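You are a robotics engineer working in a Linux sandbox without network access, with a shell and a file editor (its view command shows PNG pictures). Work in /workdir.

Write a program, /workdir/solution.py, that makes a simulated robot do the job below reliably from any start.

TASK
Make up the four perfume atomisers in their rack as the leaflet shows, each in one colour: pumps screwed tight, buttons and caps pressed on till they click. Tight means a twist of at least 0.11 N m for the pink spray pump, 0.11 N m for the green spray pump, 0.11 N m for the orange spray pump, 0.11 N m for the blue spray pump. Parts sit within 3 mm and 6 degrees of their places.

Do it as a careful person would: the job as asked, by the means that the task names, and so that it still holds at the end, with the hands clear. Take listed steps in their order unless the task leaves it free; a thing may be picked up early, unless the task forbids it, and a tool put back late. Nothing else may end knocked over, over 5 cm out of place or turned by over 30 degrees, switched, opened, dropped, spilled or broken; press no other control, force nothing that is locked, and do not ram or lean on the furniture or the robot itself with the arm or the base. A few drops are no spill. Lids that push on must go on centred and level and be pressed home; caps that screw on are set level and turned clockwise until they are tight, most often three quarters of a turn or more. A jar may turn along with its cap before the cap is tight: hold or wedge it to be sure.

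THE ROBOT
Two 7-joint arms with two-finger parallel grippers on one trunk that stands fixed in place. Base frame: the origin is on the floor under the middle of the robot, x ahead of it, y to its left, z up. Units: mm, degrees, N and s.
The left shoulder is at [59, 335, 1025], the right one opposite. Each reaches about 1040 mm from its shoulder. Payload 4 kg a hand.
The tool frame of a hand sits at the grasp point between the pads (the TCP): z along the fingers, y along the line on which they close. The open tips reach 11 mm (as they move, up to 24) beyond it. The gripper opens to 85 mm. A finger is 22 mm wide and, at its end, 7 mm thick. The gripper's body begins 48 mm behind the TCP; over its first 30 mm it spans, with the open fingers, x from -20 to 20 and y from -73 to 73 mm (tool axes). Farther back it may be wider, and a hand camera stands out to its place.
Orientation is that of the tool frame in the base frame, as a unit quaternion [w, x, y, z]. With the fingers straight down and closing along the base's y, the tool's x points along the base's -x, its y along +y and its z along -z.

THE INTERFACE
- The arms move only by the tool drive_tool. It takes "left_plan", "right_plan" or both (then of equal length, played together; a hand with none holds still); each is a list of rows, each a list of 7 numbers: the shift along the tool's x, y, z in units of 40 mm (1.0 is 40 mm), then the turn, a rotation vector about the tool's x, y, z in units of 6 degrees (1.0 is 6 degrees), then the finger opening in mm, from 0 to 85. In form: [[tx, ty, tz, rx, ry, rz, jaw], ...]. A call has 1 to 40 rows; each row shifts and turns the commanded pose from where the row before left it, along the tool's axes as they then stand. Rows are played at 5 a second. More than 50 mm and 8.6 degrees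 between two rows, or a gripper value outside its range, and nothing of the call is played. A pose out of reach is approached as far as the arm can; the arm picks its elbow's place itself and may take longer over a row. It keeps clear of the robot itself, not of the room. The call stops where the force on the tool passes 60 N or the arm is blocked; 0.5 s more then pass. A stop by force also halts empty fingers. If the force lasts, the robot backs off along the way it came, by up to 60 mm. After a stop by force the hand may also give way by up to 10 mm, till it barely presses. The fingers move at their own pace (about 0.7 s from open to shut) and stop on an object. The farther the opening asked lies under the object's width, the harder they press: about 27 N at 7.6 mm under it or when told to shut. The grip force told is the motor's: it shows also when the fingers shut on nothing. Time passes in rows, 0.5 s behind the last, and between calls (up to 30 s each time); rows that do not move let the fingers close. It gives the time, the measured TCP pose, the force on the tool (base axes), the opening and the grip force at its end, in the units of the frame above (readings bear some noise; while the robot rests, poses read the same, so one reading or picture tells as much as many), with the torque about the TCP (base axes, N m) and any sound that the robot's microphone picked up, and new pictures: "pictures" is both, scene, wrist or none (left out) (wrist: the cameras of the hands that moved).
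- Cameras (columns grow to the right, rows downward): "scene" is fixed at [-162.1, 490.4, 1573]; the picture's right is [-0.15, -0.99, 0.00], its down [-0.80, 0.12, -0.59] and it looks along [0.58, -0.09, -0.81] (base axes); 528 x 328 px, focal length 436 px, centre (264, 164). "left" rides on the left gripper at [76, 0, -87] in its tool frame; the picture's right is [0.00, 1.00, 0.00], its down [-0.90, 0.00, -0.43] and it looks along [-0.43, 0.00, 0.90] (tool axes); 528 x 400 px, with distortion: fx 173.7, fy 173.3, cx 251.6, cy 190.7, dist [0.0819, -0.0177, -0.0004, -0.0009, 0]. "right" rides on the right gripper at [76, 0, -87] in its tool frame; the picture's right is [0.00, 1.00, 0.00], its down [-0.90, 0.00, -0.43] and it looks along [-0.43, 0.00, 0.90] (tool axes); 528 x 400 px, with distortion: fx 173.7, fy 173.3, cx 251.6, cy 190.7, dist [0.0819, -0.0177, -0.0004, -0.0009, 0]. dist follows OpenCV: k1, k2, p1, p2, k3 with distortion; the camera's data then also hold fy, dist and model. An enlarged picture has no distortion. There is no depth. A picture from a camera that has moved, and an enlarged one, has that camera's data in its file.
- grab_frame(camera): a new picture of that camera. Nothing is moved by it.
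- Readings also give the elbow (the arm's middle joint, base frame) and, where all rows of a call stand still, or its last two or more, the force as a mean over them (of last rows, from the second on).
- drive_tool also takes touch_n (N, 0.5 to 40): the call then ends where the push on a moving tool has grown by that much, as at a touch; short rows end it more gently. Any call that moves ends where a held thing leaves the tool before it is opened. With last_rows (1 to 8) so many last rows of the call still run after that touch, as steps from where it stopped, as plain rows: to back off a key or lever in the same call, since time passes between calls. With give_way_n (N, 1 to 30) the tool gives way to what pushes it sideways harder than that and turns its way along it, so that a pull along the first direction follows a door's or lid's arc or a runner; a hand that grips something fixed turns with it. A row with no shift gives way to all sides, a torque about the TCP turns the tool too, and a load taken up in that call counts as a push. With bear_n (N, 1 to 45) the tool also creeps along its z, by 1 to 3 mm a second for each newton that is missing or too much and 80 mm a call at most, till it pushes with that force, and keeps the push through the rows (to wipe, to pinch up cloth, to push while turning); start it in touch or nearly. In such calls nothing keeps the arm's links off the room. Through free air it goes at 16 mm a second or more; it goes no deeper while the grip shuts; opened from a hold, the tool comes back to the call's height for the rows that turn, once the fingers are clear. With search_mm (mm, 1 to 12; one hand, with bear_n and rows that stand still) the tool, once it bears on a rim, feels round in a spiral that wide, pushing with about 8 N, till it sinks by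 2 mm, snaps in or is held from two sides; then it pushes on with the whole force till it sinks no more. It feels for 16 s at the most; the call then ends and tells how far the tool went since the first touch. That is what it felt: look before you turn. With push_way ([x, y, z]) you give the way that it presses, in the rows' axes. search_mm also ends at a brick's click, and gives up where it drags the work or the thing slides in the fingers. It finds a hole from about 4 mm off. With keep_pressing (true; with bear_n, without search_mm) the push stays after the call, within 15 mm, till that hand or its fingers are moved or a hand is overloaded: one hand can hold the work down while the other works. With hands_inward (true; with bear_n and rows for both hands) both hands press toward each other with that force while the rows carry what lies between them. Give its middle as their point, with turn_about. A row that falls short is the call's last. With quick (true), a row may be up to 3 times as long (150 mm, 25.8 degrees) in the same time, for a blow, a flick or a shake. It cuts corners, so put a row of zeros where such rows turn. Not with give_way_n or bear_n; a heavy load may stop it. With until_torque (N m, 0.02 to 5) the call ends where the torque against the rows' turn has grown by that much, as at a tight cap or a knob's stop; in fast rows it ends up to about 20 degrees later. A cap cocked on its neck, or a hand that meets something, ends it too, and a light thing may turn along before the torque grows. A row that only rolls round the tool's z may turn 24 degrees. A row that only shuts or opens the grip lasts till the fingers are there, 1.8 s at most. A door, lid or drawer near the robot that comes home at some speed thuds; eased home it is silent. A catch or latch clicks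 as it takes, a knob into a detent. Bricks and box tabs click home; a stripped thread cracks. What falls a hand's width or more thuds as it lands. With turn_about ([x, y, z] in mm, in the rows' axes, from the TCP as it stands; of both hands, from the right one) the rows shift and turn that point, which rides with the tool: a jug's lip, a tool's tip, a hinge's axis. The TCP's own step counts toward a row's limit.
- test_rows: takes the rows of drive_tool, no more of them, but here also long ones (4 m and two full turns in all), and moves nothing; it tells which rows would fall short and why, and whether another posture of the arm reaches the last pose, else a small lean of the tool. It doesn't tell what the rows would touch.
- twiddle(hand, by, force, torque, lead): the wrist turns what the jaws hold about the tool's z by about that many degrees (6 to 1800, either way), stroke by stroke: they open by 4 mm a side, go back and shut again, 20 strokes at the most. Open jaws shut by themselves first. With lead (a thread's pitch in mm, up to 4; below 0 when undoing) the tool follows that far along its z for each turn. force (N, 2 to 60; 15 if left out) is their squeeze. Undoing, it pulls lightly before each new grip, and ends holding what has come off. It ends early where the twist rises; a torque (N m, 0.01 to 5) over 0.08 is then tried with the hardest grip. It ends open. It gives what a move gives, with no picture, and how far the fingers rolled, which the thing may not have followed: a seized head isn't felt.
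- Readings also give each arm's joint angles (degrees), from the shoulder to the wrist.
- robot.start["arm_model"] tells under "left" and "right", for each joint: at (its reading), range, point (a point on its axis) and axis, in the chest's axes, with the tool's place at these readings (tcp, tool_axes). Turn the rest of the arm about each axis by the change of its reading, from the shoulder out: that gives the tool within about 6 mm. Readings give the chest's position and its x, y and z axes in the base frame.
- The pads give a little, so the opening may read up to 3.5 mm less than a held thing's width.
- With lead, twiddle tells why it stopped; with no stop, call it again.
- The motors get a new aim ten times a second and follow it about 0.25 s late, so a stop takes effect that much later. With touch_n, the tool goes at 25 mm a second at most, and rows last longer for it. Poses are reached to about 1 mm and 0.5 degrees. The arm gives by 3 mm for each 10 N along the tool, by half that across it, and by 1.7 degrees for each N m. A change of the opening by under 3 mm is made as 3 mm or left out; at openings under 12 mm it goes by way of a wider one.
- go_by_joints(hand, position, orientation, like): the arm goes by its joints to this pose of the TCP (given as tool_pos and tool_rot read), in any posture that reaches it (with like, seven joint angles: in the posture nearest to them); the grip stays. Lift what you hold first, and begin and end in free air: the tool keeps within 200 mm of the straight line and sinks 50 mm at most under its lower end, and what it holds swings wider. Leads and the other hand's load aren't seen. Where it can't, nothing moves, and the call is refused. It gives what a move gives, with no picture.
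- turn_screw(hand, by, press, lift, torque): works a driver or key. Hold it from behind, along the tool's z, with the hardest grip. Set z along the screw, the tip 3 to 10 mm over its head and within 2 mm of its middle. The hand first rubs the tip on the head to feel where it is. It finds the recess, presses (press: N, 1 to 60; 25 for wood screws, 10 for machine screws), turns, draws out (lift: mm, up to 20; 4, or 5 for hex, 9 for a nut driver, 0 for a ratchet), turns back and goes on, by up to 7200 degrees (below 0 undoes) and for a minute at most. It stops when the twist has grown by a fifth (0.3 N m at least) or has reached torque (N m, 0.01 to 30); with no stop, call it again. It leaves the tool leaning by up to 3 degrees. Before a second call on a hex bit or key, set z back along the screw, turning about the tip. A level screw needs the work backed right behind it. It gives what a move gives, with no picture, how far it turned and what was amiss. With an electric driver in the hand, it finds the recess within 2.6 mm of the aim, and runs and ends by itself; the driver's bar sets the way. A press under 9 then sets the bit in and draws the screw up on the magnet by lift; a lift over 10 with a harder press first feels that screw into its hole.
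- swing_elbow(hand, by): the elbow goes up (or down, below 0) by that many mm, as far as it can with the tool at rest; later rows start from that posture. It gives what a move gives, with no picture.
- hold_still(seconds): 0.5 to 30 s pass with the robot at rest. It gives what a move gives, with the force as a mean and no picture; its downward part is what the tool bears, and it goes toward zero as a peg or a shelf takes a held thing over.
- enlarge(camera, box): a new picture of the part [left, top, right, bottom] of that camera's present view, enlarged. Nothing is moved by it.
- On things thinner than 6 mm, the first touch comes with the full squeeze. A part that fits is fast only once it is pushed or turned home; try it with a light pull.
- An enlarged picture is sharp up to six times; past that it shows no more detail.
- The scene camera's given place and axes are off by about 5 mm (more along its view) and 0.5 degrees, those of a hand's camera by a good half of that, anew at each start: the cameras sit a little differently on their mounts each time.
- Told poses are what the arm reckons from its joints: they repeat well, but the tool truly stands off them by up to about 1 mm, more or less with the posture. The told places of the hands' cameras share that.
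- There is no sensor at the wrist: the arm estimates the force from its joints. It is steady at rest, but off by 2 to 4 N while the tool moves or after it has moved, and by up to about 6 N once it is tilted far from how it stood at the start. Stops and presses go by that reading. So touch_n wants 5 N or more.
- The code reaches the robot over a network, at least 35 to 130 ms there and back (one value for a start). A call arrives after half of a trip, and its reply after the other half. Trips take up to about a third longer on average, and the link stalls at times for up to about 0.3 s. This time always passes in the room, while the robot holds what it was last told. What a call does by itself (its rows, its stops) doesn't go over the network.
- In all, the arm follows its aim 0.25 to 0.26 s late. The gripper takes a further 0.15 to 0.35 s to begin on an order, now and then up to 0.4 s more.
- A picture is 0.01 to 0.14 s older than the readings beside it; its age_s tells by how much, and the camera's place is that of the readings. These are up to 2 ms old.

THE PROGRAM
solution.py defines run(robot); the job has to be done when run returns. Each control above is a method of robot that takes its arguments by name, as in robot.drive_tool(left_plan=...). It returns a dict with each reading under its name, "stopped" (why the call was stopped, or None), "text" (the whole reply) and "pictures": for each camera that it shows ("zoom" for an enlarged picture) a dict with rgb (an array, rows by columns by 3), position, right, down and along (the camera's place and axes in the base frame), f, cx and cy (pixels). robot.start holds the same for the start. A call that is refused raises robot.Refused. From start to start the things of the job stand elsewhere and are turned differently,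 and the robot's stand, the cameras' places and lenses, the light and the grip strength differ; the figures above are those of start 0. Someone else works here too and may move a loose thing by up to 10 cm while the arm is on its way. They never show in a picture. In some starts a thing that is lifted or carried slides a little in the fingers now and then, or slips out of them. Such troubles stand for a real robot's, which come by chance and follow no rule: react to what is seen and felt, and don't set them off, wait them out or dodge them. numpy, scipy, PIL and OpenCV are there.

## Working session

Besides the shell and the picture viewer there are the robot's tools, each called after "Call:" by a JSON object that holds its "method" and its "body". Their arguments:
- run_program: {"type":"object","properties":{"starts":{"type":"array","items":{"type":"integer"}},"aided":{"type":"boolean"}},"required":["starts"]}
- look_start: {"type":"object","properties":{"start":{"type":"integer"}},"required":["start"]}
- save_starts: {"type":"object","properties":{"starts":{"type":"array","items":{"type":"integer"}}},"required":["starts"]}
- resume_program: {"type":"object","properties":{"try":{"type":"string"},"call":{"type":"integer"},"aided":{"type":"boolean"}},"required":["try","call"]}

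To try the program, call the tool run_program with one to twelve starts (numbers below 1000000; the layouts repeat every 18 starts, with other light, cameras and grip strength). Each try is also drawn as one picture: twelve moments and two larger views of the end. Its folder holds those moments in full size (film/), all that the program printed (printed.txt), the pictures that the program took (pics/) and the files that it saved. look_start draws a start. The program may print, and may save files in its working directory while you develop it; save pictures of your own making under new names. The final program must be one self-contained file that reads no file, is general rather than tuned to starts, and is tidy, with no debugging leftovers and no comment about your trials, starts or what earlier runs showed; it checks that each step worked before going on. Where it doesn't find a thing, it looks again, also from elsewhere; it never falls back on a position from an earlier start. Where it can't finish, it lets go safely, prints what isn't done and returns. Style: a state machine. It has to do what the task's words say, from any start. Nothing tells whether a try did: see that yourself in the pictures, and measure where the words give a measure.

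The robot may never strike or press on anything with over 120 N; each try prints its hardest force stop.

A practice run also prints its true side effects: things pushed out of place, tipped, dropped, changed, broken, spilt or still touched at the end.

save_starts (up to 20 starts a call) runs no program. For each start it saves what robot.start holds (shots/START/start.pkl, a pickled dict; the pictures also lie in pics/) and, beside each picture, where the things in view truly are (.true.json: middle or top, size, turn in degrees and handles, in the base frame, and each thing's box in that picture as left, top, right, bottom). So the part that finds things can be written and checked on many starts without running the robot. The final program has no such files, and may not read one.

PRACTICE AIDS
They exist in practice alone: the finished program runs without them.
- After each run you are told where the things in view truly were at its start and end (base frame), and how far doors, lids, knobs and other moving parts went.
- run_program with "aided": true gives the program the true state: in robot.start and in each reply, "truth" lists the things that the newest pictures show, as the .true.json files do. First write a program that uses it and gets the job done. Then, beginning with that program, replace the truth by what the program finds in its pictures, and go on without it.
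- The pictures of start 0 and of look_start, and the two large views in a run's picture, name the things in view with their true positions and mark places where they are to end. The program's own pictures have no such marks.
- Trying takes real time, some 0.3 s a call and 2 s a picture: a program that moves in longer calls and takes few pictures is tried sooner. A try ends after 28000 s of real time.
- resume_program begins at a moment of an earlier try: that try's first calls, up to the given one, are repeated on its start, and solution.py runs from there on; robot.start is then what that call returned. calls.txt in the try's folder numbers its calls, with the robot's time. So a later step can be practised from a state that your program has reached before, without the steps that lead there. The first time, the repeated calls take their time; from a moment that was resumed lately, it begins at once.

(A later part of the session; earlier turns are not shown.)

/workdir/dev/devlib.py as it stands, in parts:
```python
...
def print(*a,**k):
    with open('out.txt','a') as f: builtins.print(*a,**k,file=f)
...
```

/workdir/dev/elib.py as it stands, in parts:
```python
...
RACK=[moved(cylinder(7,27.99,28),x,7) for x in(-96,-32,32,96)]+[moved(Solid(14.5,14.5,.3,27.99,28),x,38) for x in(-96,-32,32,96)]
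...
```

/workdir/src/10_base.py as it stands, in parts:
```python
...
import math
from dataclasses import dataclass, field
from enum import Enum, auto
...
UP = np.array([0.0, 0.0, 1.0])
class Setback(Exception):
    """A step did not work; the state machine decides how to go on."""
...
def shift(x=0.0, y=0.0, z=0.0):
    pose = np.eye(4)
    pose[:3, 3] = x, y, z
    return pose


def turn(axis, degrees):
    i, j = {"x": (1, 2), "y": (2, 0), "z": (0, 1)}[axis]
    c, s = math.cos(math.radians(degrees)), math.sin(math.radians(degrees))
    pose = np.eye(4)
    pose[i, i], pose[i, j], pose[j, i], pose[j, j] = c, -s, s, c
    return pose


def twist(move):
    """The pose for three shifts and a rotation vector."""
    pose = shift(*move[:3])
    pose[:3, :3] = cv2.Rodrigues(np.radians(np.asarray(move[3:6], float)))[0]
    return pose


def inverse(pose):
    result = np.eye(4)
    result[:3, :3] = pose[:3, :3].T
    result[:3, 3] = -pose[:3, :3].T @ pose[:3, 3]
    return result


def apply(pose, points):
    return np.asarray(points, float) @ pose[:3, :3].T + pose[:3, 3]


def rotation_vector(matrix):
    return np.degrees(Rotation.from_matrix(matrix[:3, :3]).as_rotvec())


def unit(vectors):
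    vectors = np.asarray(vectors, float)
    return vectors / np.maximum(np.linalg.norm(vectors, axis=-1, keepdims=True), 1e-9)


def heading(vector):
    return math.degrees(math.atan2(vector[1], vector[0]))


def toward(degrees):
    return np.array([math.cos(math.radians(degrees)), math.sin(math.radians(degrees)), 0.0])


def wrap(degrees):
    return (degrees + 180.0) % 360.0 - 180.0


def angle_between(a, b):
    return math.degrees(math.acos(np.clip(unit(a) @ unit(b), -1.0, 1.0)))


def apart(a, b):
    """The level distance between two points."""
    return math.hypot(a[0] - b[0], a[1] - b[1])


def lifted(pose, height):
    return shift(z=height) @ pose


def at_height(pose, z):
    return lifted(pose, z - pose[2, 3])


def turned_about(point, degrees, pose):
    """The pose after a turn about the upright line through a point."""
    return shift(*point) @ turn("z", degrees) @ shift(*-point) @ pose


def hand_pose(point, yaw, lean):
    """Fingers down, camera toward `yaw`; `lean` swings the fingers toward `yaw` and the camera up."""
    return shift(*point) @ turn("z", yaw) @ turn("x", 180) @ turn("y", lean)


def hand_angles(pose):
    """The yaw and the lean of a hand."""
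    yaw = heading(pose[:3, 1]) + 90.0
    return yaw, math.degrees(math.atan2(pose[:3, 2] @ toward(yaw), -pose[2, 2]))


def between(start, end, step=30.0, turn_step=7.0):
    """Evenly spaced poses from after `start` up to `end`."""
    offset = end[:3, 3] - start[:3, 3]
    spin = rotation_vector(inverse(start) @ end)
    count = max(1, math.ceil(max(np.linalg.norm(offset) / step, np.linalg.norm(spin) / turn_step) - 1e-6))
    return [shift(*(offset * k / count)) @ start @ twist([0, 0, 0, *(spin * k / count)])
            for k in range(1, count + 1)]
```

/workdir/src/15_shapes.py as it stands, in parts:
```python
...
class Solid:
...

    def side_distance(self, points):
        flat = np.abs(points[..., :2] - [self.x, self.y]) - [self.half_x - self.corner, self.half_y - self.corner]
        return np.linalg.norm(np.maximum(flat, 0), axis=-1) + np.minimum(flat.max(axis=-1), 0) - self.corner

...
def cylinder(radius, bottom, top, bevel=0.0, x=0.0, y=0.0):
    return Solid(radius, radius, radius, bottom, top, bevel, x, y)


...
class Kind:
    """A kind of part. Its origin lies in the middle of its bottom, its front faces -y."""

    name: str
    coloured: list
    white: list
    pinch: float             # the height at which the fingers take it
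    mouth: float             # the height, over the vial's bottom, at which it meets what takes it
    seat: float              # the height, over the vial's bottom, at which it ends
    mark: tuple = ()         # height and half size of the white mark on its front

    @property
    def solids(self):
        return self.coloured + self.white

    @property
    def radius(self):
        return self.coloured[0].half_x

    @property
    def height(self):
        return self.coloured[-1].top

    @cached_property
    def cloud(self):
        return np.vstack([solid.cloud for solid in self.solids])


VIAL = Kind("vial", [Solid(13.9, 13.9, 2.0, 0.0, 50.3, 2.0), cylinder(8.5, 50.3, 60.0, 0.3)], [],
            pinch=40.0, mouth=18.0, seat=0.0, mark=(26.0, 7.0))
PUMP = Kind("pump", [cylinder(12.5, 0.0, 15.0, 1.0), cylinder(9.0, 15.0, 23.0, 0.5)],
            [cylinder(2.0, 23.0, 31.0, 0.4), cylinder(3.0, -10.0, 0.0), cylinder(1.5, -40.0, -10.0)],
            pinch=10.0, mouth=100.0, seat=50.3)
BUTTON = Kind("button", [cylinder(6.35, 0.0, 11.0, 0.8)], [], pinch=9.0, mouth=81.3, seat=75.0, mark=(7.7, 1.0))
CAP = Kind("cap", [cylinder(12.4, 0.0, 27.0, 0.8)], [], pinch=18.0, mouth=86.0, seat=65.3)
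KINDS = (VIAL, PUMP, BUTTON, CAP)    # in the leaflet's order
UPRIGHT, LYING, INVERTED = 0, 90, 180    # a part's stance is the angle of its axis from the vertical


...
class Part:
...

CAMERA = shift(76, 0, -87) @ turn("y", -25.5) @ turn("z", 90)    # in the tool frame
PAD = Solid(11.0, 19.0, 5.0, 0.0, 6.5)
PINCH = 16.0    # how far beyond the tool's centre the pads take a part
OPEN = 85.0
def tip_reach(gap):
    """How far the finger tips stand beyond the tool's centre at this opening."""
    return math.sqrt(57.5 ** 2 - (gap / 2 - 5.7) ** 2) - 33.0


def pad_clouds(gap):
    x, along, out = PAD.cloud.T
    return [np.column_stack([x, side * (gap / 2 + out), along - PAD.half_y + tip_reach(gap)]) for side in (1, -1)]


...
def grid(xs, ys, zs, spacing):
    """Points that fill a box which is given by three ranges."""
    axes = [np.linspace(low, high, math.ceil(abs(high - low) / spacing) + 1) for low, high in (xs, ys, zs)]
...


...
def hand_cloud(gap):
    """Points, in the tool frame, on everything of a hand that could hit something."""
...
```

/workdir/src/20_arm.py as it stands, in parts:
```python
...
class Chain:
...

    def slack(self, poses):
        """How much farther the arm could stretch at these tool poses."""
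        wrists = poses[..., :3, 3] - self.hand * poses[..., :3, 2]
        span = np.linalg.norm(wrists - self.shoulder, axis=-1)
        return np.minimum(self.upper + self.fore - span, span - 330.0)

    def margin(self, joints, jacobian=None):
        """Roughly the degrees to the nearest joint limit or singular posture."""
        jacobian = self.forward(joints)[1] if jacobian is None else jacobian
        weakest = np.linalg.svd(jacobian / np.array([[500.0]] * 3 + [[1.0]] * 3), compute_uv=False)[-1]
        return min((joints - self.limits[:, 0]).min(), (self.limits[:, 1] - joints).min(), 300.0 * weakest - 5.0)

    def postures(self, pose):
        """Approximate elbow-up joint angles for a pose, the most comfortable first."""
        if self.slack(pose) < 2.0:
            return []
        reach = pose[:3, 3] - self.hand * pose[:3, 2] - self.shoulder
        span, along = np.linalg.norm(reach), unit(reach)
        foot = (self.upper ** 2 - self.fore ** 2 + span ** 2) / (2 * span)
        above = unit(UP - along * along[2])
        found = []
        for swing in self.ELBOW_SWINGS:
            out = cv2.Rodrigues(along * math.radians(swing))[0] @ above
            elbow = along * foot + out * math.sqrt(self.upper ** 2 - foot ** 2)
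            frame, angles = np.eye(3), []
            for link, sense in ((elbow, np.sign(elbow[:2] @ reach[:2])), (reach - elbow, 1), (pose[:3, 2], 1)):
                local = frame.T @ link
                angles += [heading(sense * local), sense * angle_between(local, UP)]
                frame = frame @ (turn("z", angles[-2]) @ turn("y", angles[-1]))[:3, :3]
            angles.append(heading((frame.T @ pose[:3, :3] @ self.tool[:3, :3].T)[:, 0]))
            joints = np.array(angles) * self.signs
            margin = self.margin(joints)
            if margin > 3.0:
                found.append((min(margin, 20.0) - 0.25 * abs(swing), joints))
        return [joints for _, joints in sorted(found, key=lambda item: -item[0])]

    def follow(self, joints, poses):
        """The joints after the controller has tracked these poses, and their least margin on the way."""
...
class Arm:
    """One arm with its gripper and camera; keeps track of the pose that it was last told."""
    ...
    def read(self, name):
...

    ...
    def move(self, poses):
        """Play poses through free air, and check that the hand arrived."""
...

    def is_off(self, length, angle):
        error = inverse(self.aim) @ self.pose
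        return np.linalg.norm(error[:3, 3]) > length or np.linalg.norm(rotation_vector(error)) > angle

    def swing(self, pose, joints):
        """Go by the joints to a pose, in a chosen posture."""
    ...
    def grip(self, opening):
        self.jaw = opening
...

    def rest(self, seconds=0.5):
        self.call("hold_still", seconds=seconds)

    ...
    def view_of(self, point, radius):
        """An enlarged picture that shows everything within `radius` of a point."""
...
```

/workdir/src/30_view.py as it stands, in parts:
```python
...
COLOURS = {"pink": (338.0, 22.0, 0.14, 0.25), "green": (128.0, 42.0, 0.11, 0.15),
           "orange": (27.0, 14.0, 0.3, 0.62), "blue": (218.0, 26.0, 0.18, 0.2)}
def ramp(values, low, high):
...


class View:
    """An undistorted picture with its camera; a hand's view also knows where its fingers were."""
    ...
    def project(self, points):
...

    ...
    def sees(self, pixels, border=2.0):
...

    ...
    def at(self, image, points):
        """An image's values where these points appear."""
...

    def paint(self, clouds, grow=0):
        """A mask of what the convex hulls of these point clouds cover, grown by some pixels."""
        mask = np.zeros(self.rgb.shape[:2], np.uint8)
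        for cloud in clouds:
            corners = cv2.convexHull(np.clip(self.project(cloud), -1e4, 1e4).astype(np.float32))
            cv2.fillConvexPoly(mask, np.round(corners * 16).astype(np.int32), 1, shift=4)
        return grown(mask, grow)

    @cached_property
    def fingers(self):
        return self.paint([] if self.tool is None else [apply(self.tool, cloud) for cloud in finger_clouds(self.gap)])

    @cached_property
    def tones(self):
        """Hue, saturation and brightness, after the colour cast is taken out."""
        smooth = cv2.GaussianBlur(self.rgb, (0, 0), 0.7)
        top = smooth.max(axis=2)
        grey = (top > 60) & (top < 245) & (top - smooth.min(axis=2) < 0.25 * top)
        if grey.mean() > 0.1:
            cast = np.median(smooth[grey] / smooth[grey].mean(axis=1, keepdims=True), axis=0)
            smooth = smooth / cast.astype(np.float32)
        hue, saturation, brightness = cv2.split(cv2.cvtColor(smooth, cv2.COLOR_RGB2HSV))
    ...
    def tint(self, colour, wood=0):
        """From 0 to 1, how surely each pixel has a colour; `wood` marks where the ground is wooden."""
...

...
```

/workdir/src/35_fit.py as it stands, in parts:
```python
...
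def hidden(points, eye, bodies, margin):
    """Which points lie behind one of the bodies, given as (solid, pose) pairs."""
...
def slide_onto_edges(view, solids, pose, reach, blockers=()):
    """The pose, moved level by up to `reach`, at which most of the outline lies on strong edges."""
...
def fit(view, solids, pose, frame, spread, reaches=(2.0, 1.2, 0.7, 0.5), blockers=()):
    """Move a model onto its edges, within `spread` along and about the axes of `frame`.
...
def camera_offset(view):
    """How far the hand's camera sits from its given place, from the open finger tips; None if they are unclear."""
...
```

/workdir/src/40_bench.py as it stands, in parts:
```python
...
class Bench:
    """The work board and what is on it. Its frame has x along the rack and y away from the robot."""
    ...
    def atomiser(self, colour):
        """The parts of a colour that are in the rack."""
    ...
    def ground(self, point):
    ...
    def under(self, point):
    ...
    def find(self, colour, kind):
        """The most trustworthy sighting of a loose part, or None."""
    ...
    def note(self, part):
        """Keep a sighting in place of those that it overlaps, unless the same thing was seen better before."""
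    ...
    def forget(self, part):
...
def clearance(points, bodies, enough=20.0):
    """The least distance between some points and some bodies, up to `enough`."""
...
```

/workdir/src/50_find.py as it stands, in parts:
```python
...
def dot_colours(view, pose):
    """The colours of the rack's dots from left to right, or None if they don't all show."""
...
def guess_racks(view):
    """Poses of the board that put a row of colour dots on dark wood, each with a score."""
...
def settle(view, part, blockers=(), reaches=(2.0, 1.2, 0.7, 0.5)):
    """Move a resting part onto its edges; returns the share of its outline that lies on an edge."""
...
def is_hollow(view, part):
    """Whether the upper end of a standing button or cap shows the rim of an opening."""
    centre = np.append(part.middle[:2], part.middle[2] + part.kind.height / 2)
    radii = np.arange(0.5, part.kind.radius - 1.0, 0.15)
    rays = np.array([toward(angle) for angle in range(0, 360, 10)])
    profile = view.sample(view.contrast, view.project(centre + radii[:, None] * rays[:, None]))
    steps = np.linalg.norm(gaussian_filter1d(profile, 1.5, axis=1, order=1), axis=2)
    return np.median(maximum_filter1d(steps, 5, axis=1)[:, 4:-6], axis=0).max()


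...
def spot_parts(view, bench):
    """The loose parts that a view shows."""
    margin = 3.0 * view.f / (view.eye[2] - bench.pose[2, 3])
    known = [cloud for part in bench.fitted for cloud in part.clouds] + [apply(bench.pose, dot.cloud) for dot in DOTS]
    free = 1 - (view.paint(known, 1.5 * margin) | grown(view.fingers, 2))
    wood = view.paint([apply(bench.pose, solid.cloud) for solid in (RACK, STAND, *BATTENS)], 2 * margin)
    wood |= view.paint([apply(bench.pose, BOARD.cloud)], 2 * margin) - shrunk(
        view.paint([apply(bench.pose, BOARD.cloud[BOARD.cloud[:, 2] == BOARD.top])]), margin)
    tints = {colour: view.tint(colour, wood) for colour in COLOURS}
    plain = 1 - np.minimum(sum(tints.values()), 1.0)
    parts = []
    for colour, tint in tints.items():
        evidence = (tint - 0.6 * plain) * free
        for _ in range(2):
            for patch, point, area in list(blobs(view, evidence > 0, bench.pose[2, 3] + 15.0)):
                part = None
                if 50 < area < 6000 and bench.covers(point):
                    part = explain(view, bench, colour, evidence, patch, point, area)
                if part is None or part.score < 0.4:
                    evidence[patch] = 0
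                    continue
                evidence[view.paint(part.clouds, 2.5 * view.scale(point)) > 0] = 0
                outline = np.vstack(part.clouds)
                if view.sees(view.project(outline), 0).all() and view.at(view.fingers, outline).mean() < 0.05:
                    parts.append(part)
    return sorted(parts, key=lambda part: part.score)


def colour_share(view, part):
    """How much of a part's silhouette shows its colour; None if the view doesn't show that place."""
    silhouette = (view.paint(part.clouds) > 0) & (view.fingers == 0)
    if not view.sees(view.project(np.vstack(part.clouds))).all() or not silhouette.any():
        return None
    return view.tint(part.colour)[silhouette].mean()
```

```bash
cd /workdir; python3 - <<'EOF'
p='/workdir/src/50_find.py'; s=open(p).read()
s=s.replace("    plain = 1 - np.minimum(sum(tints.values()), 1.0)\n","    plain = 1 - np.minimum(sum(tints.values()) + view.glare, 1.0)\n")
s=s.replace('''    return np.median(maximum_filter1d(steps, 5, axis=1)[:, 4:-6], axis=0).max()
''','''    return np.median(maximum_filter1d(steps, 5, axis=1)[:, 4:-6], axis=0).max() > 0.03
''')
s=s.replace('''                    parts.append(part)
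    return sorted''','''                    if part.kind in (BUTTON, CAP) and part.stance == UPRIGHT and part.detail > 3 and is_hollow(view, part):
                        part.pose = reversed_pose(part)
                    parts.append(part)
    return sorted''')
s=s[:s.index('def colour_share')]+'''def colour_share(view, part):
    """How much of a part's silhouette shows its colour, or glare; 1 if the view doesn't show that place."""
    silhouette = (view.paint(part.clouds) > 0) & (view.fingers == 0)
    if not view.sees(view.project(np.vstack(part.clouds))).all() or not silhouette.any():
        return 1.0
    return np.maximum(view.tint(part.colour), 0.5 * view.glare)[silhouette].mean()


def take_in(view, bench):
    """Bring the bench's list of loose parts up to date with a view."""
    for part in list(bench.loose):
        if colour_share(view, part) < 0.15 and not hidden(part.middle[None], view.eye, bench.obstacles([part]), 2.0)[0]:
            bench.forget(part)
    for part in spot_parts(view, bench):
        bench.note(part)


# ---------------------------------------------------------------- labels and nozzles

def open_sides(part, eye, turns, bodies):
    """Of these turns of a standing part about its axis, those at which an eye would see its mark."""
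    normals = np.array([toward(heading(-part.pose[:3, 1]) + angle) for angle in turns])
    points = apply(part.pose, [0, 0, part.kind.mark[0]]) + part.kind.radius * normals
    seen = ((normals * unit(eye - points)).sum(axis=1) > 0.3) & ~hidden(points, eye, bodies, 0.6 * part.kind.mark[1])
    return [angle for angle, shows in zip(turns, seen) if shows]


def paleness(view, part, pose):
    """From 0 to 1, how much colour is missing where the part's mark would be at this pose."""
    hue, saturation, _ = view.tones
    purity = (saturation * np.cos(np.radians(hue - COLOURS[part.colour][0]))).astype(np.float32)
    z, half = part.kind.mark
    side = (-part.kind.radius,) * 2
    mark = grid((-half, half), side, (z - half, z + half), half / 2)
    bare = grid((-half, half), side, (part.kind.bare, part.kind.bare), half / 2)
    usual = max(np.median(view.at(purity, apply(pose, bare))), 0.1)
    return float(np.clip(1 - view.at(purity, apply(pose, mark)).mean() / usual, 0, 1))


def find_mark(view, part, turns):
    """The turn of a standing part about its axis that puts its front where the view shows its mark, or None."""
    pale = np.array([paleness(view, part, part.pose @ turn("z", angle)) for angle in turns])
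    if pale.max(initial=0.0) < 0.45:
        return None
    offsets = wrap(np.array(turns) - turns[pale.argmax()])
    weights = np.maximum(pale - 0.5 * pale.max(), 0) * (np.abs(offsets) < 30)
    return turns[pale.argmax()] + np.average(offsets, weights=weights)


def points_backward(view, part):
    """Whether a lying button's nozzle, which is nearer its top, shows near the end that was taken for its bottom."""
    def palest(pose):
        return max(paleness(view, part, pose @ turn("z", angle)) for angle in range(0, 360, 10)
                   if -(pose @ turn("z", angle))[2, 1] > 0.3)
    return palest(reversed_pose(part)) > palest(part.pose)


'''
open(p,'w').write(s)

p='/workdir/src/30_view.py'; s=open(p).read()
s=s.replace('''    @cached_property
    def contrast(self):''','''    @cached_property
    def glare(self):
        return ramp(self.rgb.max(axis=2), 235.0, 250.0)

    @cached_property
    def contrast(self):''')
open(p,'w').write(s)

p='/workdir/src/15_shapes.py'; s=open(p).read()
s=s.replace('''    mark: tuple = ()         # height and half size of the white mark on its front
''','''    mark: tuple = ()         # height and half size of the white mark on its front
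    bare: float = 0.0        # a height at which its front has no mark
''')
s=s.replace("seat=0.0, mark=(26.0, 7.0))","seat=0.0, mark=(28.0, 6.0), bare=44.0)")
s=s.replace('''BUTTON = Kind("button", [cylinder(6.35, 0.0, 11.0, 0.8)], [], pinch=9.0, mouth=81.3, seat=75.0, mark=(7.7, 1.0))
CAP = Kind("cap", [cylinder(12.4, 0.0, 27.0, 0.8)], [], pinch=18.0, mouth=86.0, seat=65.3)
''','''BUTTON = Kind("button", [cylinder(6.35, 0.0, 11.0, 0.8)], [],
              pinch=9.0, mouth=81.3, seat=75.0, mark=(7.7, 0.7), bare=3.5)
CAP = Kind("cap", [cylinder(12.4, 0.0, 27.0, 0.8)], [],
           pinch=18.0, mouth=86.0, seat=65.3)
''')
s=s.replace('''CAMERA = shift(76''','''def reversed_pose(part):
    """The pose at which a part fills the same space with its ends swapped."""
    return part.pose @ shift(z=part.kind.height) @ turn("x", 180)


CAMERA = shift(76''')
s=s.replace('''    def side_distance(self, points):''','''    def raised(self, height):
        return replace(self, bottom=self.bottom + height, top=self.top + height)

    def side_distance(self, points):''')
open(p,'w').write(s)
p='/workdir/src/10_base.py'; s=open(p).read()
s=s.replace("from dataclasses import dataclass, field","from dataclasses import dataclass, replace")
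s=s[:s.index('def between')]+'''def between(start, end, step=30.0, spin=0.0):
    """Evenly spaced poses from after `start` up to `end`, which turn by `spin` about the vertical on the way."""
    offset = end[:3, 3] - start[:3, 3]
    tilt = rotation_vector(inverse(start) @ turn("z", -spin) @ end)
    count = max(1, math.ceil(max(np.linalg.norm(offset) / step, math.hypot(spin, *tilt) / 7.5) - 1e-6))
    return [shift(*(offset * share)) @ turned_about(start[:3, 3], spin * share, start) @ twist([0, 0, 0, *(tilt * share)])
            for share in np.arange(1, count + 1) / count]


'''
open(p,'w').write(s)
p='/workdir/src/20_arm.py'; s=open(p).read()
s=s.replace('''        return min((joints - self.limits[:, 0]).min(), (self.limits[:, 1] - joints).min(), 300.0 * weakest - 5.0)
''','''        return min((joints - self.limits[:, 0]).min(), (self.limits[:, 1] - joints).min(),
                   300.0 * weakest - 5.0, 100.0 - abs(joints[1]))
''')
s=s.replace('"""Roughly the degrees to the nearest joint limit or singular posture."""','"""Roughly the degrees to the nearest joint limit, singular posture or hanging elbow."""')
s=s.replace('''    def slack(self, poses):
        """How much farther the arm could stretch at these tool poses."""
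        wrists = poses[..., :3, 3] - self.hand * poses[..., :3, 2]
        span = np.linalg.norm(wrists - self.shoulder, axis=-1)
        return np.minimum(self.upper + self.fore - span, span - 330.0)
''','''    def wrist(self, pose):
        return pose[:3, 3] - self.hand * pose[:3, 2]

    def slack(self, pose):
        """How much farther the arm could stretch, or fold, at a tool pose."""
        span = math.dist(self.wrist(pose), self.shoulder)
        return min(self.upper + self.fore - span, span - 280.0)
''')
s=s.replace("reach = pose[:3, 3] - self.hand * pose[:3, 2] - self.shoulder","reach = self.wrist(pose) - self.shoulder")
s=s.replace('''    def is_off(self''','''    def lower(self, pose, step, touch):
        """Go down to a pose until something is touched; returns by how much the hand stayed above it."""
        self.play(between(self.aim, pose, step), touch_n=touch)
        return self.pose[2, 3] - pose[2, 3]

    def press(self, force, **options):
        """Press straight down with a force."""
        self.play([self.aim] * 8, bear_n=force, push_way=(-UP @ self.aim[:3, :3]).tolist(), **options)
        self.aim = self.pose

    def is_off(self''')
s=s.replace('''    def rest(self, seconds''','''    def holds(self, kind):
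        return self.jaw < self.gap - 1.0 and -4.5 < self.gap - 2 * kind.radius < 2.5

    def rest(self, seconds''')
open(p,'w').write(s)
EOF
cat > src/60_pilot.py <<'EOF'
# ---------------------------------------------------------------- moving through free air

PARK_HEIGHT = 1000.0
NO_LOAD = np.zeros((0, 3))


class Pilot:
    """Takes one hand at a time through free air, clear of the bench and of the joints' limits."""

    def __init__(self, arms, bench):
        self.arms, self.bench = arms, bench
        self.out = list(arms)    # the arms that are not parked

    def other(self, arm):
        return next(other for other in self.arms if other is not arm)

    def parked(self, arm, yaw=None):
        """The pose at which a hand is out of the other one's way and has room to turn."""
        direction = 0.6 * heading(self.bench.pose[:3, 1]) + math.copysign(14.0, arm.chain.shoulder[1])
        point = (arm.chain.shoulder + 430.0 * toward(direction)) * [1, 1, 0] + PARK_HEIGHT * UP
        return hand_pose(point, direction if yaw is None else yaw, 5.0)

    def slack(self, arm, *poses):
        """How far these poses lie within an arm's reach and off the other, parked hand."""
        spot = self.parked(self.other(arm))[:3, 3]
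        return min(min(arm.chain.slack(pose), apart(arm.chain.wrist(pose), spot) - 220.0) for pose in poses)

    def arm_for(self, point):
        """The arm that is better placed for a point; the one at work has a head start."""
        return min(self.arms, key=lambda arm: max(apart(arm.chain.shoulder, point), 680.0) - 40.0 * (arm in self.out))

    def routes(self, start, end, shape):
        """Ways up, across and down between two poses, for a shape in the tool frame; the shorter turn comes first."""
        obstacles = self.bench.obstacles()
        vials_about = sum(part.kind is VIAL for part in self.bench.fitted) < len(POCKETS)
        floor = self.bench.height(BOARD) + (VIAL.height if vials_about else CAP.height) + 10.0
        spin = wrap(hand_angles(end)[0] - hand_angles(start)[0])
        for way in [spin] + [spin - math.copysign(360.0, spin)] * int(abs(spin) > 30.0):
            for z in np.arange(min(start[2, 3], end[2, 3]), PARK_HEIGHT + 80.0, 12.0):
                first, last = (at_height(pose, max(z, pose[2, 3])) for pose in (start, end))
                across = [first] + between(first, last, 32.0, way)
                points = np.vstack([apply(pose, shape) for pose in across])
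                if points[:, 2].min() > floor and clearance(points, obstacles) > 14.0:
                    yield between(start, first, 20.0) + across + [last] + between(last, end, 20.0)
                    break

    def approaches(self, arm, goal, shape):
        """Ways to a pose: straight on, or else by a new posture at the parking place (given first, or None)."""
        for route in self.routes(arm.aim, goal, shape):
            yield None, route
        turned = self.parked(arm, hand_angles(goal)[0])
        for route in itertools.islice(self.routes(turned, goal, shape), 1):
            for joints in arm.chain.postures(turned):
                yield joints, route

    def travel(self, arm, goal, load=NO_LOAD, then=((),)):
        """Take a hand to a pose, in a posture from which one of the lists of poses in `then` can follow."""
        if self.other(arm) in self.out:
            self.park(self.other(arm))
        self.out = [arm]
        self.fly(arm, goal, load, then)

    def fly(self, arm, goal, load=NO_LOAD, then=((),)):
        shape = np.vstack([hand_cloud(round(max(arm.jaw, arm.gap))), load])
        best = 0.0, None, None
        for (joints, route), sequel in ((way, sequel) for way in self.approaches(arm, goal, shape) for sequel in then):
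            margin = arm.chain.follow(arm.joints if joints is None else joints, route + list(sequel))[1]
            if margin > best[0] + 1.0:
                best = margin, joints, route
            if margin > 9.0:
                break
        _, joints, route = best
        if route is None:
            raise Setback(f"the {arm.side} arm has no way to {goal[:3, 3].round()}")
        if joints is not None:
            self.withdraw(arm, shape)
            arm.swing(self.parked(arm, hand_angles(goal)[0]), joints)
        arm.move(route)

    def withdraw(self, arm, shape):
        """Take a hand to its parking place, turned whichever way is easiest."""
        ends = self.parked(arm), self.parked(arm, hand_angles(arm.aim)[0])
        routes = [route for end in ends for route in self.routes(arm.aim, end, shape)]
        if not routes:
            raise Setback(f"the {arm.side} arm has no way back")
        stopped = arm.play(max(routes, key=lambda route: min(arm.chain.follow(arm.joints, route)[1], 9.0) - 0.1 * len(route)))
        if stopped:
            raise Setback(f"the {arm.side} arm was stopped: {stopped}")

    def park(self, arm):
        self.fly(arm, self.parked(arm))
        self.out = [other for other in self.out if other is not arm]

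    def vantage(self, arm, point, offset):
        """A hand pose whose camera sees a point from this offset, or from somewhat farther; None if there is none."""
        radial, now = heading(point - arm.chain.shoulder), hand_angles(arm.aim)[0]
        attitudes = sorted(itertools.product(radial + np.arange(-120, 121, 20), (-15, 0, 10, 20, 30, 42)),
                           key=lambda pair: abs(pair[0] - radial) + 0.8 * abs(wrap(pair[0] - now)) + abs(pair[1] - 18))
        obstacles, shape = self.bench.obstacles(), hand_cloud(OPEN)
        for extra, (yaw, lean) in itertools.product((0, 25, 50, 90), attitudes):
            pose = hand_pose([0, 0, 0], yaw, lean)
            pose = shift(*(point + offset + extra * unit(offset) - (pose @ CAMERA)[:3, 3])) @ pose
            if (self.slack(arm, pose) > 20.0 and in_sight(apply(inverse(pose), point))
                    and clearance(apply(pose, shape), obstacles) > 16.0):
                return pose
        return None

    def look_from(self, point, offset):
        """Bring a camera to about this offset from a point; returns its arm, or None if neither gets there."""
        first = self.arm_for(point)
        for arm in (first, self.other(first)):
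            pose = self.vantage(arm, point, offset)
            if pose is not None:
                arm.jaw = OPEN
                self.travel(arm, pose)
                return arm
        return None


def in_sight(point):
    """Whether a point in the tool frame shows in the hand's picture, well off the open fingers."""
    x, y, depth = apply(inverse(CAMERA), point)
    line = CAMERA[:3, 3] + np.arange(60.0, 170.0, 8.0)[:, None] * unit(point - CAMERA[:3, 3])
    return (abs(x) < 0.95 * depth and -0.8 * depth < y < 0.35 * depth
            and np.linalg.norm(line[:, None] - hand_cloud(OPEN), axis=2).min() > 20.0)


EOF
cat > src/65_plan.py <<'EOF'
# ---------------------------------------------------------------- choosing grasps

LEANS = (-10, 0, 10, 20, 30, 40)
FLIPS = ((-35, 55), (-30, 60), (-15, 60), (55, -35), (50, -40), (60, -15))    # the leans at picking and at putting
STEP_BACK = 45.0    # how far a hand stands back so that its camera sees past what it holds


@dataclass(eq=False)
class Transfer:
    """One trip of a part in a hand."""

    arm: Arm
    part: Part
    held: np.ndarray         # the part's pose in the tool frame
    put_lean: float
    opening: float
    cost: float
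    goal: np.ndarray = None  # where the part is put
    final: bool = False      # whether that is in the rack

    @property
    def pick(self):
        return self.part.pose @ inverse(self.held)

    @property
    def put(self):
        return self.goal @ inverse(self.held)

    @property
    def load(self):
        return apply(self.held, self.part.kind.cloud[::3])

    @property
    def outcome(self):
        """The part's pose when the hand stands at the origin, ready to put it."""
        return hand_pose([0, 0, 0], 0, self.put_lean) @ self.held


def hold_for(part, yaw, lean, put_lean):
    """The part's pose in a hand whose pads stay above its underside at both leans; None if they would miss it."""
    kind, body = part.kind, part.kind.coloured[0]
    pinch = kind.height - kind.pinch if part.stance == INVERTED else kind.pinch
    held = inverse(hand_pose(apply(part.pose, [0, 0, pinch]), yaw, lean) @ shift(z=-PINCH)) @ part.pose
    pads = pad_clouds(2 * kind.radius)[0]
    for tilt in (lean, put_lean):
        hand = hand_pose([0, 0, 0], 0, tilt)
        lack = apply(hand @ held, body.cloud)[:, 2].min() + 1.5 - apply(hand, pads)[:, 2].min()
        held = inverse(hand) @ lifted(hand @ held, -max(lack, 0.0))
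    x, _, z = apply(held, [[0, 0, height] for height in np.arange(body.bottom + 1.0, body.top - 0.5, 0.5)]).T
    covered = PAD.side_distance(np.column_stack([x, z + PAD.half_y - tip_reach(2 * kind.radius)])) < -0.5
    return held if 0.5 * covered.sum() >= 4.5 else None


def attitudes_for(part):
    """Yaws and pairs of leans with which a part is carried upright, or brought a quarter turn nearer to that."""
    if part.stance == LYING:
        return [(heading(part.pose[:3, 2]) + 180 * (put_lean < lean), lean, put_lean) for lean, put_lean in FLIPS]
    yaws = heading(part.pose[:3, 0]) + np.arange(0, 360, 90 if part.kind is VIAL else 15)
    pairs = FLIPS if part.stance == INVERTED else [(lean, lean) for lean in LEANS]
    return [(yaw, *pair) for yaw in yaws for pair in pairs]


def stood_back(pose, height):
    return shift(*(height * UP - STEP_BACK * toward(hand_angles(pose)[0]))) @ pose


class Planner:
    """Chooses how to take a part: into the rack if a hand can, or else to a handier place on the board."""

    def __init__(self, pilot, bench):
        self.pilot, self.bench = pilot, bench

    def plan(self, part):
        grasps = list(self.grasps(part))
        for options in (self.into_rack, self.onto_board):
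            for transfer in sorted(options(grasps), key=lambda transfer: transfer.cost)[:400]:
                if self.can_put(transfer):
                    return transfer
        raise Setback(f"no hand can take the {part}")

    def strain(self, arm, *poses):
        """A cost for poses that lie near the end of an arm's reach or need a wrist turned far; None beyond it."""
        slack = self.pilot.slack(arm, *poses)
        offset = abs(wrap(hand_angles(poses[0])[0] - heading(arm.chain.wrist(poses[0]) - arm.chain.shoulder)))
        return None if slack < 8.0 else 0.5 * max(40.0 - slack, 0.0) + 0.03 * offset + 0.4 * max(offset - 140.0, 0.0)

    def grasps(self, part):
        obstacles = self.bench.obstacles([part], self.bench.ground(part.middle))
        rise = max(self.bench.height(BOARD) + 85.0 - apply(part.pose, part.kind.cloud)[:, 2].min(), 40.0)
        for yaw, lean, put_lean in attitudes_for(part):
            held = hold_for(part, yaw, lean, put_lean)
            if held is None:
                continue
            pick = part.pose @ inverse(held)
            strains = {arm: self.strain(arm, pick, lifted(pick, rise)) for arm in self.pilot.arms}
            if all(strain is None for strain in strains.values()):
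                continue
            for play in (16, 9):
                opening = round(2 * part.kind.radius) + play
                room = clearance(apply(pick, hand_cloud(opening)), obstacles)
                if room > 5.0:
                    break
            awkward = 0.4 * abs(lean - 13) + 15 * (lean > 30) if lean == put_lean else 90 - abs(put_lean - lean)
            for arm, strain in strains.items():
                if strain is not None and room > 1.5:
                    cost = strain + awkward + 6.0 * max(5.0 - room, 0.0) + 16 - play + 4 * (arm not in self.pilot.out)
                    yield Transfer(arm, part, held, put_lean, opening, cost)

    def put_as(self, grasp, goal, final, extra=0.0):
        """A list with the transfer of a grasp to a goal, or an empty one if that is out of reach."""
        put = goal @ inverse(grasp.held)
        above = stood_back(put, grasp.part.kind.mouth - grasp.part.kind.seat + 45.0) if final else lifted(put, 85.0)
        strain = self.strain(grasp.arm, put, above, lifted(put, 60.0))
        return [] if strain is None else [replace(grasp, goal=goal, final=final, cost=grasp.cost + strain + extra)]

    def into_rack(self, grasps):
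        for grasp in grasps:
            part = grasp.part
            seat = self.bench.pocket(part.colour) @ shift(z=part.kind.seat)
            if part.kind is PUMP or part.stance == UPRIGHT and not part.kind.mark:
                if angle_between(grasp.outcome[:3, 2], UP) < 3.0:
                    radial = heading(seat[:3, 3] - grasp.arm.chain.shoulder)
                    for yaw in radial + np.arange(-60, 61, 20):
                        goal = shift(*seat[:3, 3]) @ turn("z", yaw + heading(grasp.outcome[:3, 0]))
                        yield from self.put_as(grasp, goal, True)
            elif part.stance == UPRIGHT and part.faced:
                yield from self.put_as(grasp, seat, True)

    def free_spots(self, part):
        """Places on the board, with room all round, from which the part's trip into the rack is easy."""
        pocket = self.bench.pocket(part.colour)[:3, 3]
        finisher = min(self.pilot.arms, key=lambda arm: apart(arm.chain.shoulder, pocket))
        obstacles = self.bench.obstacles([part], BOARD)
        spots = []
        for point in apply(self.bench.pose, grid((-325, 325), (-130, 110), (0, 0), 22.0)):
            room = clearance(point + np.array([[0, 0, 8.0]]), [body for body in obstacles if body[0] not in (BOARD, TABLE)], 70.0)
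            if room > 35.0:
                reach = apart(finisher.chain.shoulder, point)
                spots.append((0.15 * max(reach - 560.0, 420.0 - reach, 0.0) + 0.01 * apart(point, pocket) + 70.0 - room, point))
        chosen = []
        for cost, point in sorted(spots, key=lambda spot: spot[0]):
            if len(chosen) < 10 and all(apart(point, other) > 60.0 for _, other in chosen):
                chosen.append((cost, point))
        return chosen

    def onto_board(self, grasps):
        if not grasps or grasps[0].part.kind is PUMP:
            return
        part = grasps[0].part
        for (spot_cost, point), grasp in itertools.product(self.free_spots(part), sorted(grasps, key=lambda grasp: grasp.cost)[:30]):
            radial = heading(point - grasp.arm.chain.shoulder)
            if part.stance == UPRIGHT and part.faced:
                front = heading(self.bench.pose[:3, 0]) - heading(grasp.outcome[:3, 0])
                yaws = [(front + offset, 0.15 * abs(offset)) for offset in range(-120, 121, 30)]
            elif part.stance == INVERTED:
                yaws = [(radial + side * offset, 0.2 * abs(offset - 90)) for offset in (60, 90, 120) for side in (1, -1)]
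            else:
                yaws = [(radial + offset, 0.0) for offset in range(-135, 136, 45)]
            for yaw, yaw_cost in yaws:
                yield from self.put_as(grasp, set_on(part.kind, turn("z", yaw) @ grasp.outcome, point), False, spot_cost + yaw_cost)

    def can_put(self, transfer):
        part, chain = transfer.part, transfer.arm.chain
        obstacles = self.bench.obstacles([part] + self.bench.atomiser(part.colour) * transfer.final, BOARD)
        return (clearance(apply(transfer.put, hand_cloud(transfer.opening)), obstacles) > 3.0
                and chain.postures(transfer.pick) and chain.postures(transfer.put))

    def wrench(self, colour):
        """The arm, its pose in the middle of a stroke, and the stroke with which to screw a pump."""
        seat = self.bench.pocket(colour) @ shift(z=PUMP.seat)
        obstacles = self.bench.obstacles(self.bench.atomiser(colour))
        options = []
        for arm, lean, offset, stroke in itertools.product(self.pilot.arms, (6, 12, 20, 30), (0, -20, 20), (90, 60)):
            yaw = heading(seat[:3, 3] - arm.chain.shoulder) + offset
            middle = seat @ inverse(hold_for(Part(colour, PUMP, seat), yaw, lean, lean))
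            poses = [turned_about(seat[:3, 3], angle, middle) for angle in np.linspace(-stroke / 2, stroke / 2, 7)]
            strain = self.strain(arm, middle, lifted(middle, 70.0), *poses)
            if strain is not None and clearance(np.vstack([apply(pose, hand_cloud(35)) for pose in poses]), obstacles) > 3.0:
                options.append((strain + 0.4 * abs(lean - 10) + 90 - stroke + 4 * (arm not in self.pilot.out), arm, middle, stroke))
        if not options:
            raise Setback(f"no hand can turn the {colour} pump")
        return min(options, key=lambda option: option[0])[1:]


def set_on(kind, pose, point):
    """A part's pose, shifted so that its middle is over a point and its underside at that point's height."""
    middle = apply(pose, [0, 0, kind.height / 2])
    return shift(*(point - [middle[0], middle[1], apply(pose, kind.coloured[0].cloud)[:, 2].min()])) @ pose


EOF
cat > src/70_job.py <<'EOF'
# ---------------------------------------------------------------- the job

MOST_SETBACKS = 8
MOST_LOOKS = 16
SURVEYS = (((-330, 0, 330), -130), ((430, 150, -150, -430), -30), ((-480, -240, 0, 240, 480), -190))    # eyes' x and y
THREAD_PITCH = 2.0
TIGHT_TORQUE = 0.25    # well over the 0.11 N m asked for, and over the noise of the reading


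class State(Enum):
    FIND_RACK = auto()
    SURVEY = auto()
    CHOOSE = auto()
    SEEK = auto()
    FACE = auto()
    PICK = auto()
    SET_DOWN = auto()
    INSERT = auto()
    SCREW = auto()
    PRESS = auto()
    CHECK = auto()
    RECOVER = auto()
    FINISH = auto()


@dataclass(eq=False)
class Step:
    """One part that has to go into the rack."""

    kind: Kind
    colour: str
    setbacks: int = 0
    looks: int = 0
    trouble: str = "it was not begun"
    turned: float = 0.0          # how far a pump has been screwed
    top_way: np.ndarray = None   # where the top of a part points that was laid down


class Job:
    """The state machine: each state has a method of its name, which returns the next state."""

    def __init__(self, robot):
        readings = dict(robot.start)
        self.robot = robot
        self.arms = [Arm(robot, side, readings) for side in ("left", "right")]
        self.bench = Bench(np.eye(4))
        self.pilot = Pilot(self.arms, self.bench)
        self.planner = Planner(self.pilot, self.bench)
        self.steps = [Step(kind, colour) for kind in KINDS for colour in COLOURS]
        self.step = self.steps[0]
        self.surveys = 0
        self.part = None       # the part of the present step, once it is found
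        self.transfer = None   # its trip, while a hand holds it
        self.at_pick = None    # how it looked in the hand before it was lifted

    def run(self):
        state = State.FIND_RACK
        while state is not None:
            try:
                state = getattr(self, state.name.lower())()
            except Setback as setback:
                print(f"{self.step.colour} {self.step.kind.name}, {state.name}: {setback}")
                self.step.setbacks += 1
                self.step.trouble = str(setback)
                state = State.RECOVER

    # ------------------------------------------------------------ looking

    def look(self, point, offset):
        """Bring a camera to look at a point, and check it against its finger tips while it is new."""
        arm = self.pilot.look_from(point, np.asarray(offset, float))
        if arm is not None and len(arm.camera_errors) < 5:
            error = camera_offset(arm.view_of(apply(arm.pose, [0, 0, -5]), 48.0))
            if error is not None:
                arm.camera_errors.append(arm.camera_error + error)
        return arm

    def find_rack(self):
        views = [View(self.robot.start["pictures"]["scene"])]
        views += [arm.view_of(arm.pose[:3, 3], math.inf) for arm in self.arms]
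        guesses = sorted((guess for view in views for guess in guess_racks(view)), key=lambda guess: -guess[0])
        ahead = heading(sum(arm.pose[:3, 3] for arm in self.arms))
        around = [turn("z", ahead + angle - 90) @ shift(0, 680, USUAL_BOARD_HEIGHT) for angle in (0, 25, -25, 50, -50)]
        for self.bench.pose in [pose for _, pose in guesses[:1]] + around:
            middle = apply(self.bench.pose, [0, RACK.y, RACK.top])
            arm = self.look(middle, self.bench.pose[:3, :3] @ [0, -100, 330])
            score, pose = max(guess_racks(arm.view_of(middle, 240.0)) if arm else [], key=lambda guess: guess[0], default=(0, None))
            if score > 5.2 and self.measure_rack(pose):
                self.steps.sort(key=lambda step: (KINDS.index(step.kind), self.bench.colours.index(step.colour)))
                return State.SURVEY
        raise Setback("the rack was not found")

    def measure_rack(self, pose):
        """Take the rack's place, height and colours from close by; returns whether they were clear."""
        self.bench.pose = pose
        middle = apply(pose, [0, RACK.y, RACK.top])
        arm = self.look(middle, 215.0 * UP)
        if arm is None:
            return False
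        view = arm.view_of(middle, 105.0)
        pose = slide_onto_edges(view, DOTS + RIMS, pose, 8.0)
        pose, support = fit(view, DOTS + RIMS, pose, shift(*middle), [5, 5, 10, 0, 0, 2], (3.0, 2.0, 1.2, 0.8, 0.8))
        self.bench.pose, self.bench.colours = pose, dot_colours(view, pose) if support > 0.5 else None
        return bool(self.bench.colours)

    def survey(self):
        places, eye_y = SURVEYS[self.surveys % len(SURVEYS)]
        self.surveys += 1
        for x in places:
            point = apply(self.bench.pose, [x, -20, 0])
            arm = self.look(point, self.bench.pose[:3, :3] @ [0, eye_y + 20, 370])
            if arm is not None:
                take_in(arm.view_of(point, 225.0), self.bench)
        return State.CHOOSE

    def choose(self):
        """Take up the next step in the leaflet's order; one that gives trouble waits for the others of its kind."""
        lost = {step.colour for step in self.steps if step.setbacks >= MOST_SETBACKS or step.looks >= MOST_LOOKS}
        steps = [step for step in self.steps if step.colour not in lost]
        if not steps:
            return State.FINISH
        if not self.bench.colours:
            return State.FIND_RACK
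        self.step = min(steps, key=lambda step: (KINDS.index(step.kind), step.setbacks // 3))
        self.part = next((part for part in self.bench.atomiser(self.step.colour) if part.kind is self.step.kind), None)
        return State.SEEK if self.part is None else self.fastening()

    def fastening(self):
        return {VIAL: State.CHECK, PUMP: State.SCREW}.get(self.step.kind, State.PRESS)

    def seek(self):
        """Look closely at where the part was last seen, or at a doubtful thing of its colour."""
        step, bench = self.step, self.bench
        step.looks += 1
        step.trouble = "it was not found"
        doubtful = [part for part in bench.loose if part.colour == step.colour and part.detail < 3.0 and part.score < 0.75]
        guess = bench.find(step.colour, step.kind) or min(doubtful, key=lambda part: part.score, default=None)
        if guess is None:
            return State.SURVEY
        arm = self.look(guess.middle, 175.0 * UP)
        bench.forget(guess)
        if arm is None:
            raise Setback("no camera gets over it")
        take_in(arm.view_of(guess.middle, 125.0), bench)
        near = [part for part in bench.loose if part.colour == step.colour and apart(part.middle, guess.middle) < 35.0]
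        for part in near:
            bench.forget(part)
        take_in(arm.view_of(near[-1].middle if near else guess.middle, 42.0), bench)
        self.part = bench.find(step.colour, step.kind)
        found = self.part is not None and self.part.detail > 3.0 and apart(self.part.middle, guess.middle) < 45.0
        return State.FACE if found else State.CHOOSE

    def face(self):
        """Find out which end of a lying part is its top, or where a standing part has its label or nozzle."""
        part, step = self.part, self.step
        if part.stance == LYING and len(part.kind.coloured) == 1:
            if step.top_way is not None:
                backward = part.pose[:3, 2] @ step.top_way < 0
            else:
                backward = part.kind is BUTTON and points_backward(self.pilot.out[0].view_of(part.middle, 20.0), part)
            part.pose = reversed_pose(part) if backward else part.pose
        elif part.stance == UPRIGHT and part.kind.mark:
            front = self.find_front(part)
            part.faced = front is not None
            part.pose = part.pose @ turn("z", front or 0.0)
        return State.PICK

    def find_front(self, part):
        """Look at a standing part from its sides; returns the turn from its pose to its true front, or None."""
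        turns = list(range(0, 360, 90 if part.kind is VIAL else 4))
        unseen, found, others = set(turns), None, self.bench.obstacles([part])
        mark = apply(part.pose, [0, 0, part.kind.mark[0]])
        offsets = [130.0 * toward(heading(-part.pose[:3, 1]) + angle) + 155.0 * UP for angle in range(0, 360, 15)]
        for _ in range(12):
            eye = (self.pilot.out[0].pose @ CAMERA)[:3, 3]
            wanted = sorted(unseen) if found is None else [found - 30, found, found + 30]
            worth = [len(open_sides(part, mark + offset, wanted, others)) / len(wanted) for offset in offsets]
            best = max(range(len(offsets)), key=lambda i: worth[i] - apart(mark + offsets[i], eye) / 3000)
            offset = offsets.pop(best)
            if not worth[best]:
                break
            if self.pilot.vantage(self.pilot.out[0], mark, offset) is None:
                continue
            view = self.look(mark, offset).view_of(part.middle, 0.7 * part.kind.height)
            seen = replace(part, pose=slide_onto_edges(view, part.kind.coloured, part.pose, 4.0, others))
            if settle(view, seen, others) < 0.35 or colour_share(view, seen) < 0.25:
                raise Setback("it is no longer where it was")
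            shown = open_sides(seen, view.eye, turns, others)
            unseen -= set(shown)
            angle = find_mark(view, seen, shown)
            found = found if angle is None else angle
            if found is not None:
                front = heading(-part.pose[:3, 1]) + found
                if part.kind is VIAL or angle is None or abs(wrap(front - heading(offset))) < 40.0:
                    return found
            elif len(unseen) <= 1:
                break
        return unseen.pop() if found is None and part.kind is VIAL and len(unseen) == 1 else found

    # ------------------------------------------------------------ carrying

    def pick(self):
        part, bench = self.part, self.bench
        transfer = self.planner.plan(part)
        arm, others = transfer.arm, bench.obstacles([part])
        tips = apply(transfer.pick, np.vstack(pad_clouds(transfer.opening)))[:, 2].min()
        hover = lifted(transfer.pick, apply(part.pose, part.kind.cloud)[:, 2].max() + 8.0 - tips)
        bench.forget(part)
        carries = list(self.pilot.routes(transfer.pick, lifted(transfer.put, 50.0), np.vstack([hand_cloud(30), transfer.load])))
        bench.loose.append(part)
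        arm.jaw = transfer.opening
        self.pilot.travel(arm, hover, then=[between(hover, transfer.pick) + carry for carry in carries])

        view = arm.view_of(part.middle, 0.6 * part.kind.height + 10.0)
        part.pose = slide_onto_edges(view, part.kind.coloured, part.pose, 4.5, others)
        if settle(view, part, others) < 0.4 or colour_share(view, part) < 0.25:
            raise Setback("it is no longer where it was")
        arm.line(lifted(transfer.pick, hover[2, 3] - transfer.pick[2, 3]))
        if arm.lower(transfer.pick, 4.0, 9.0) > 2.0:
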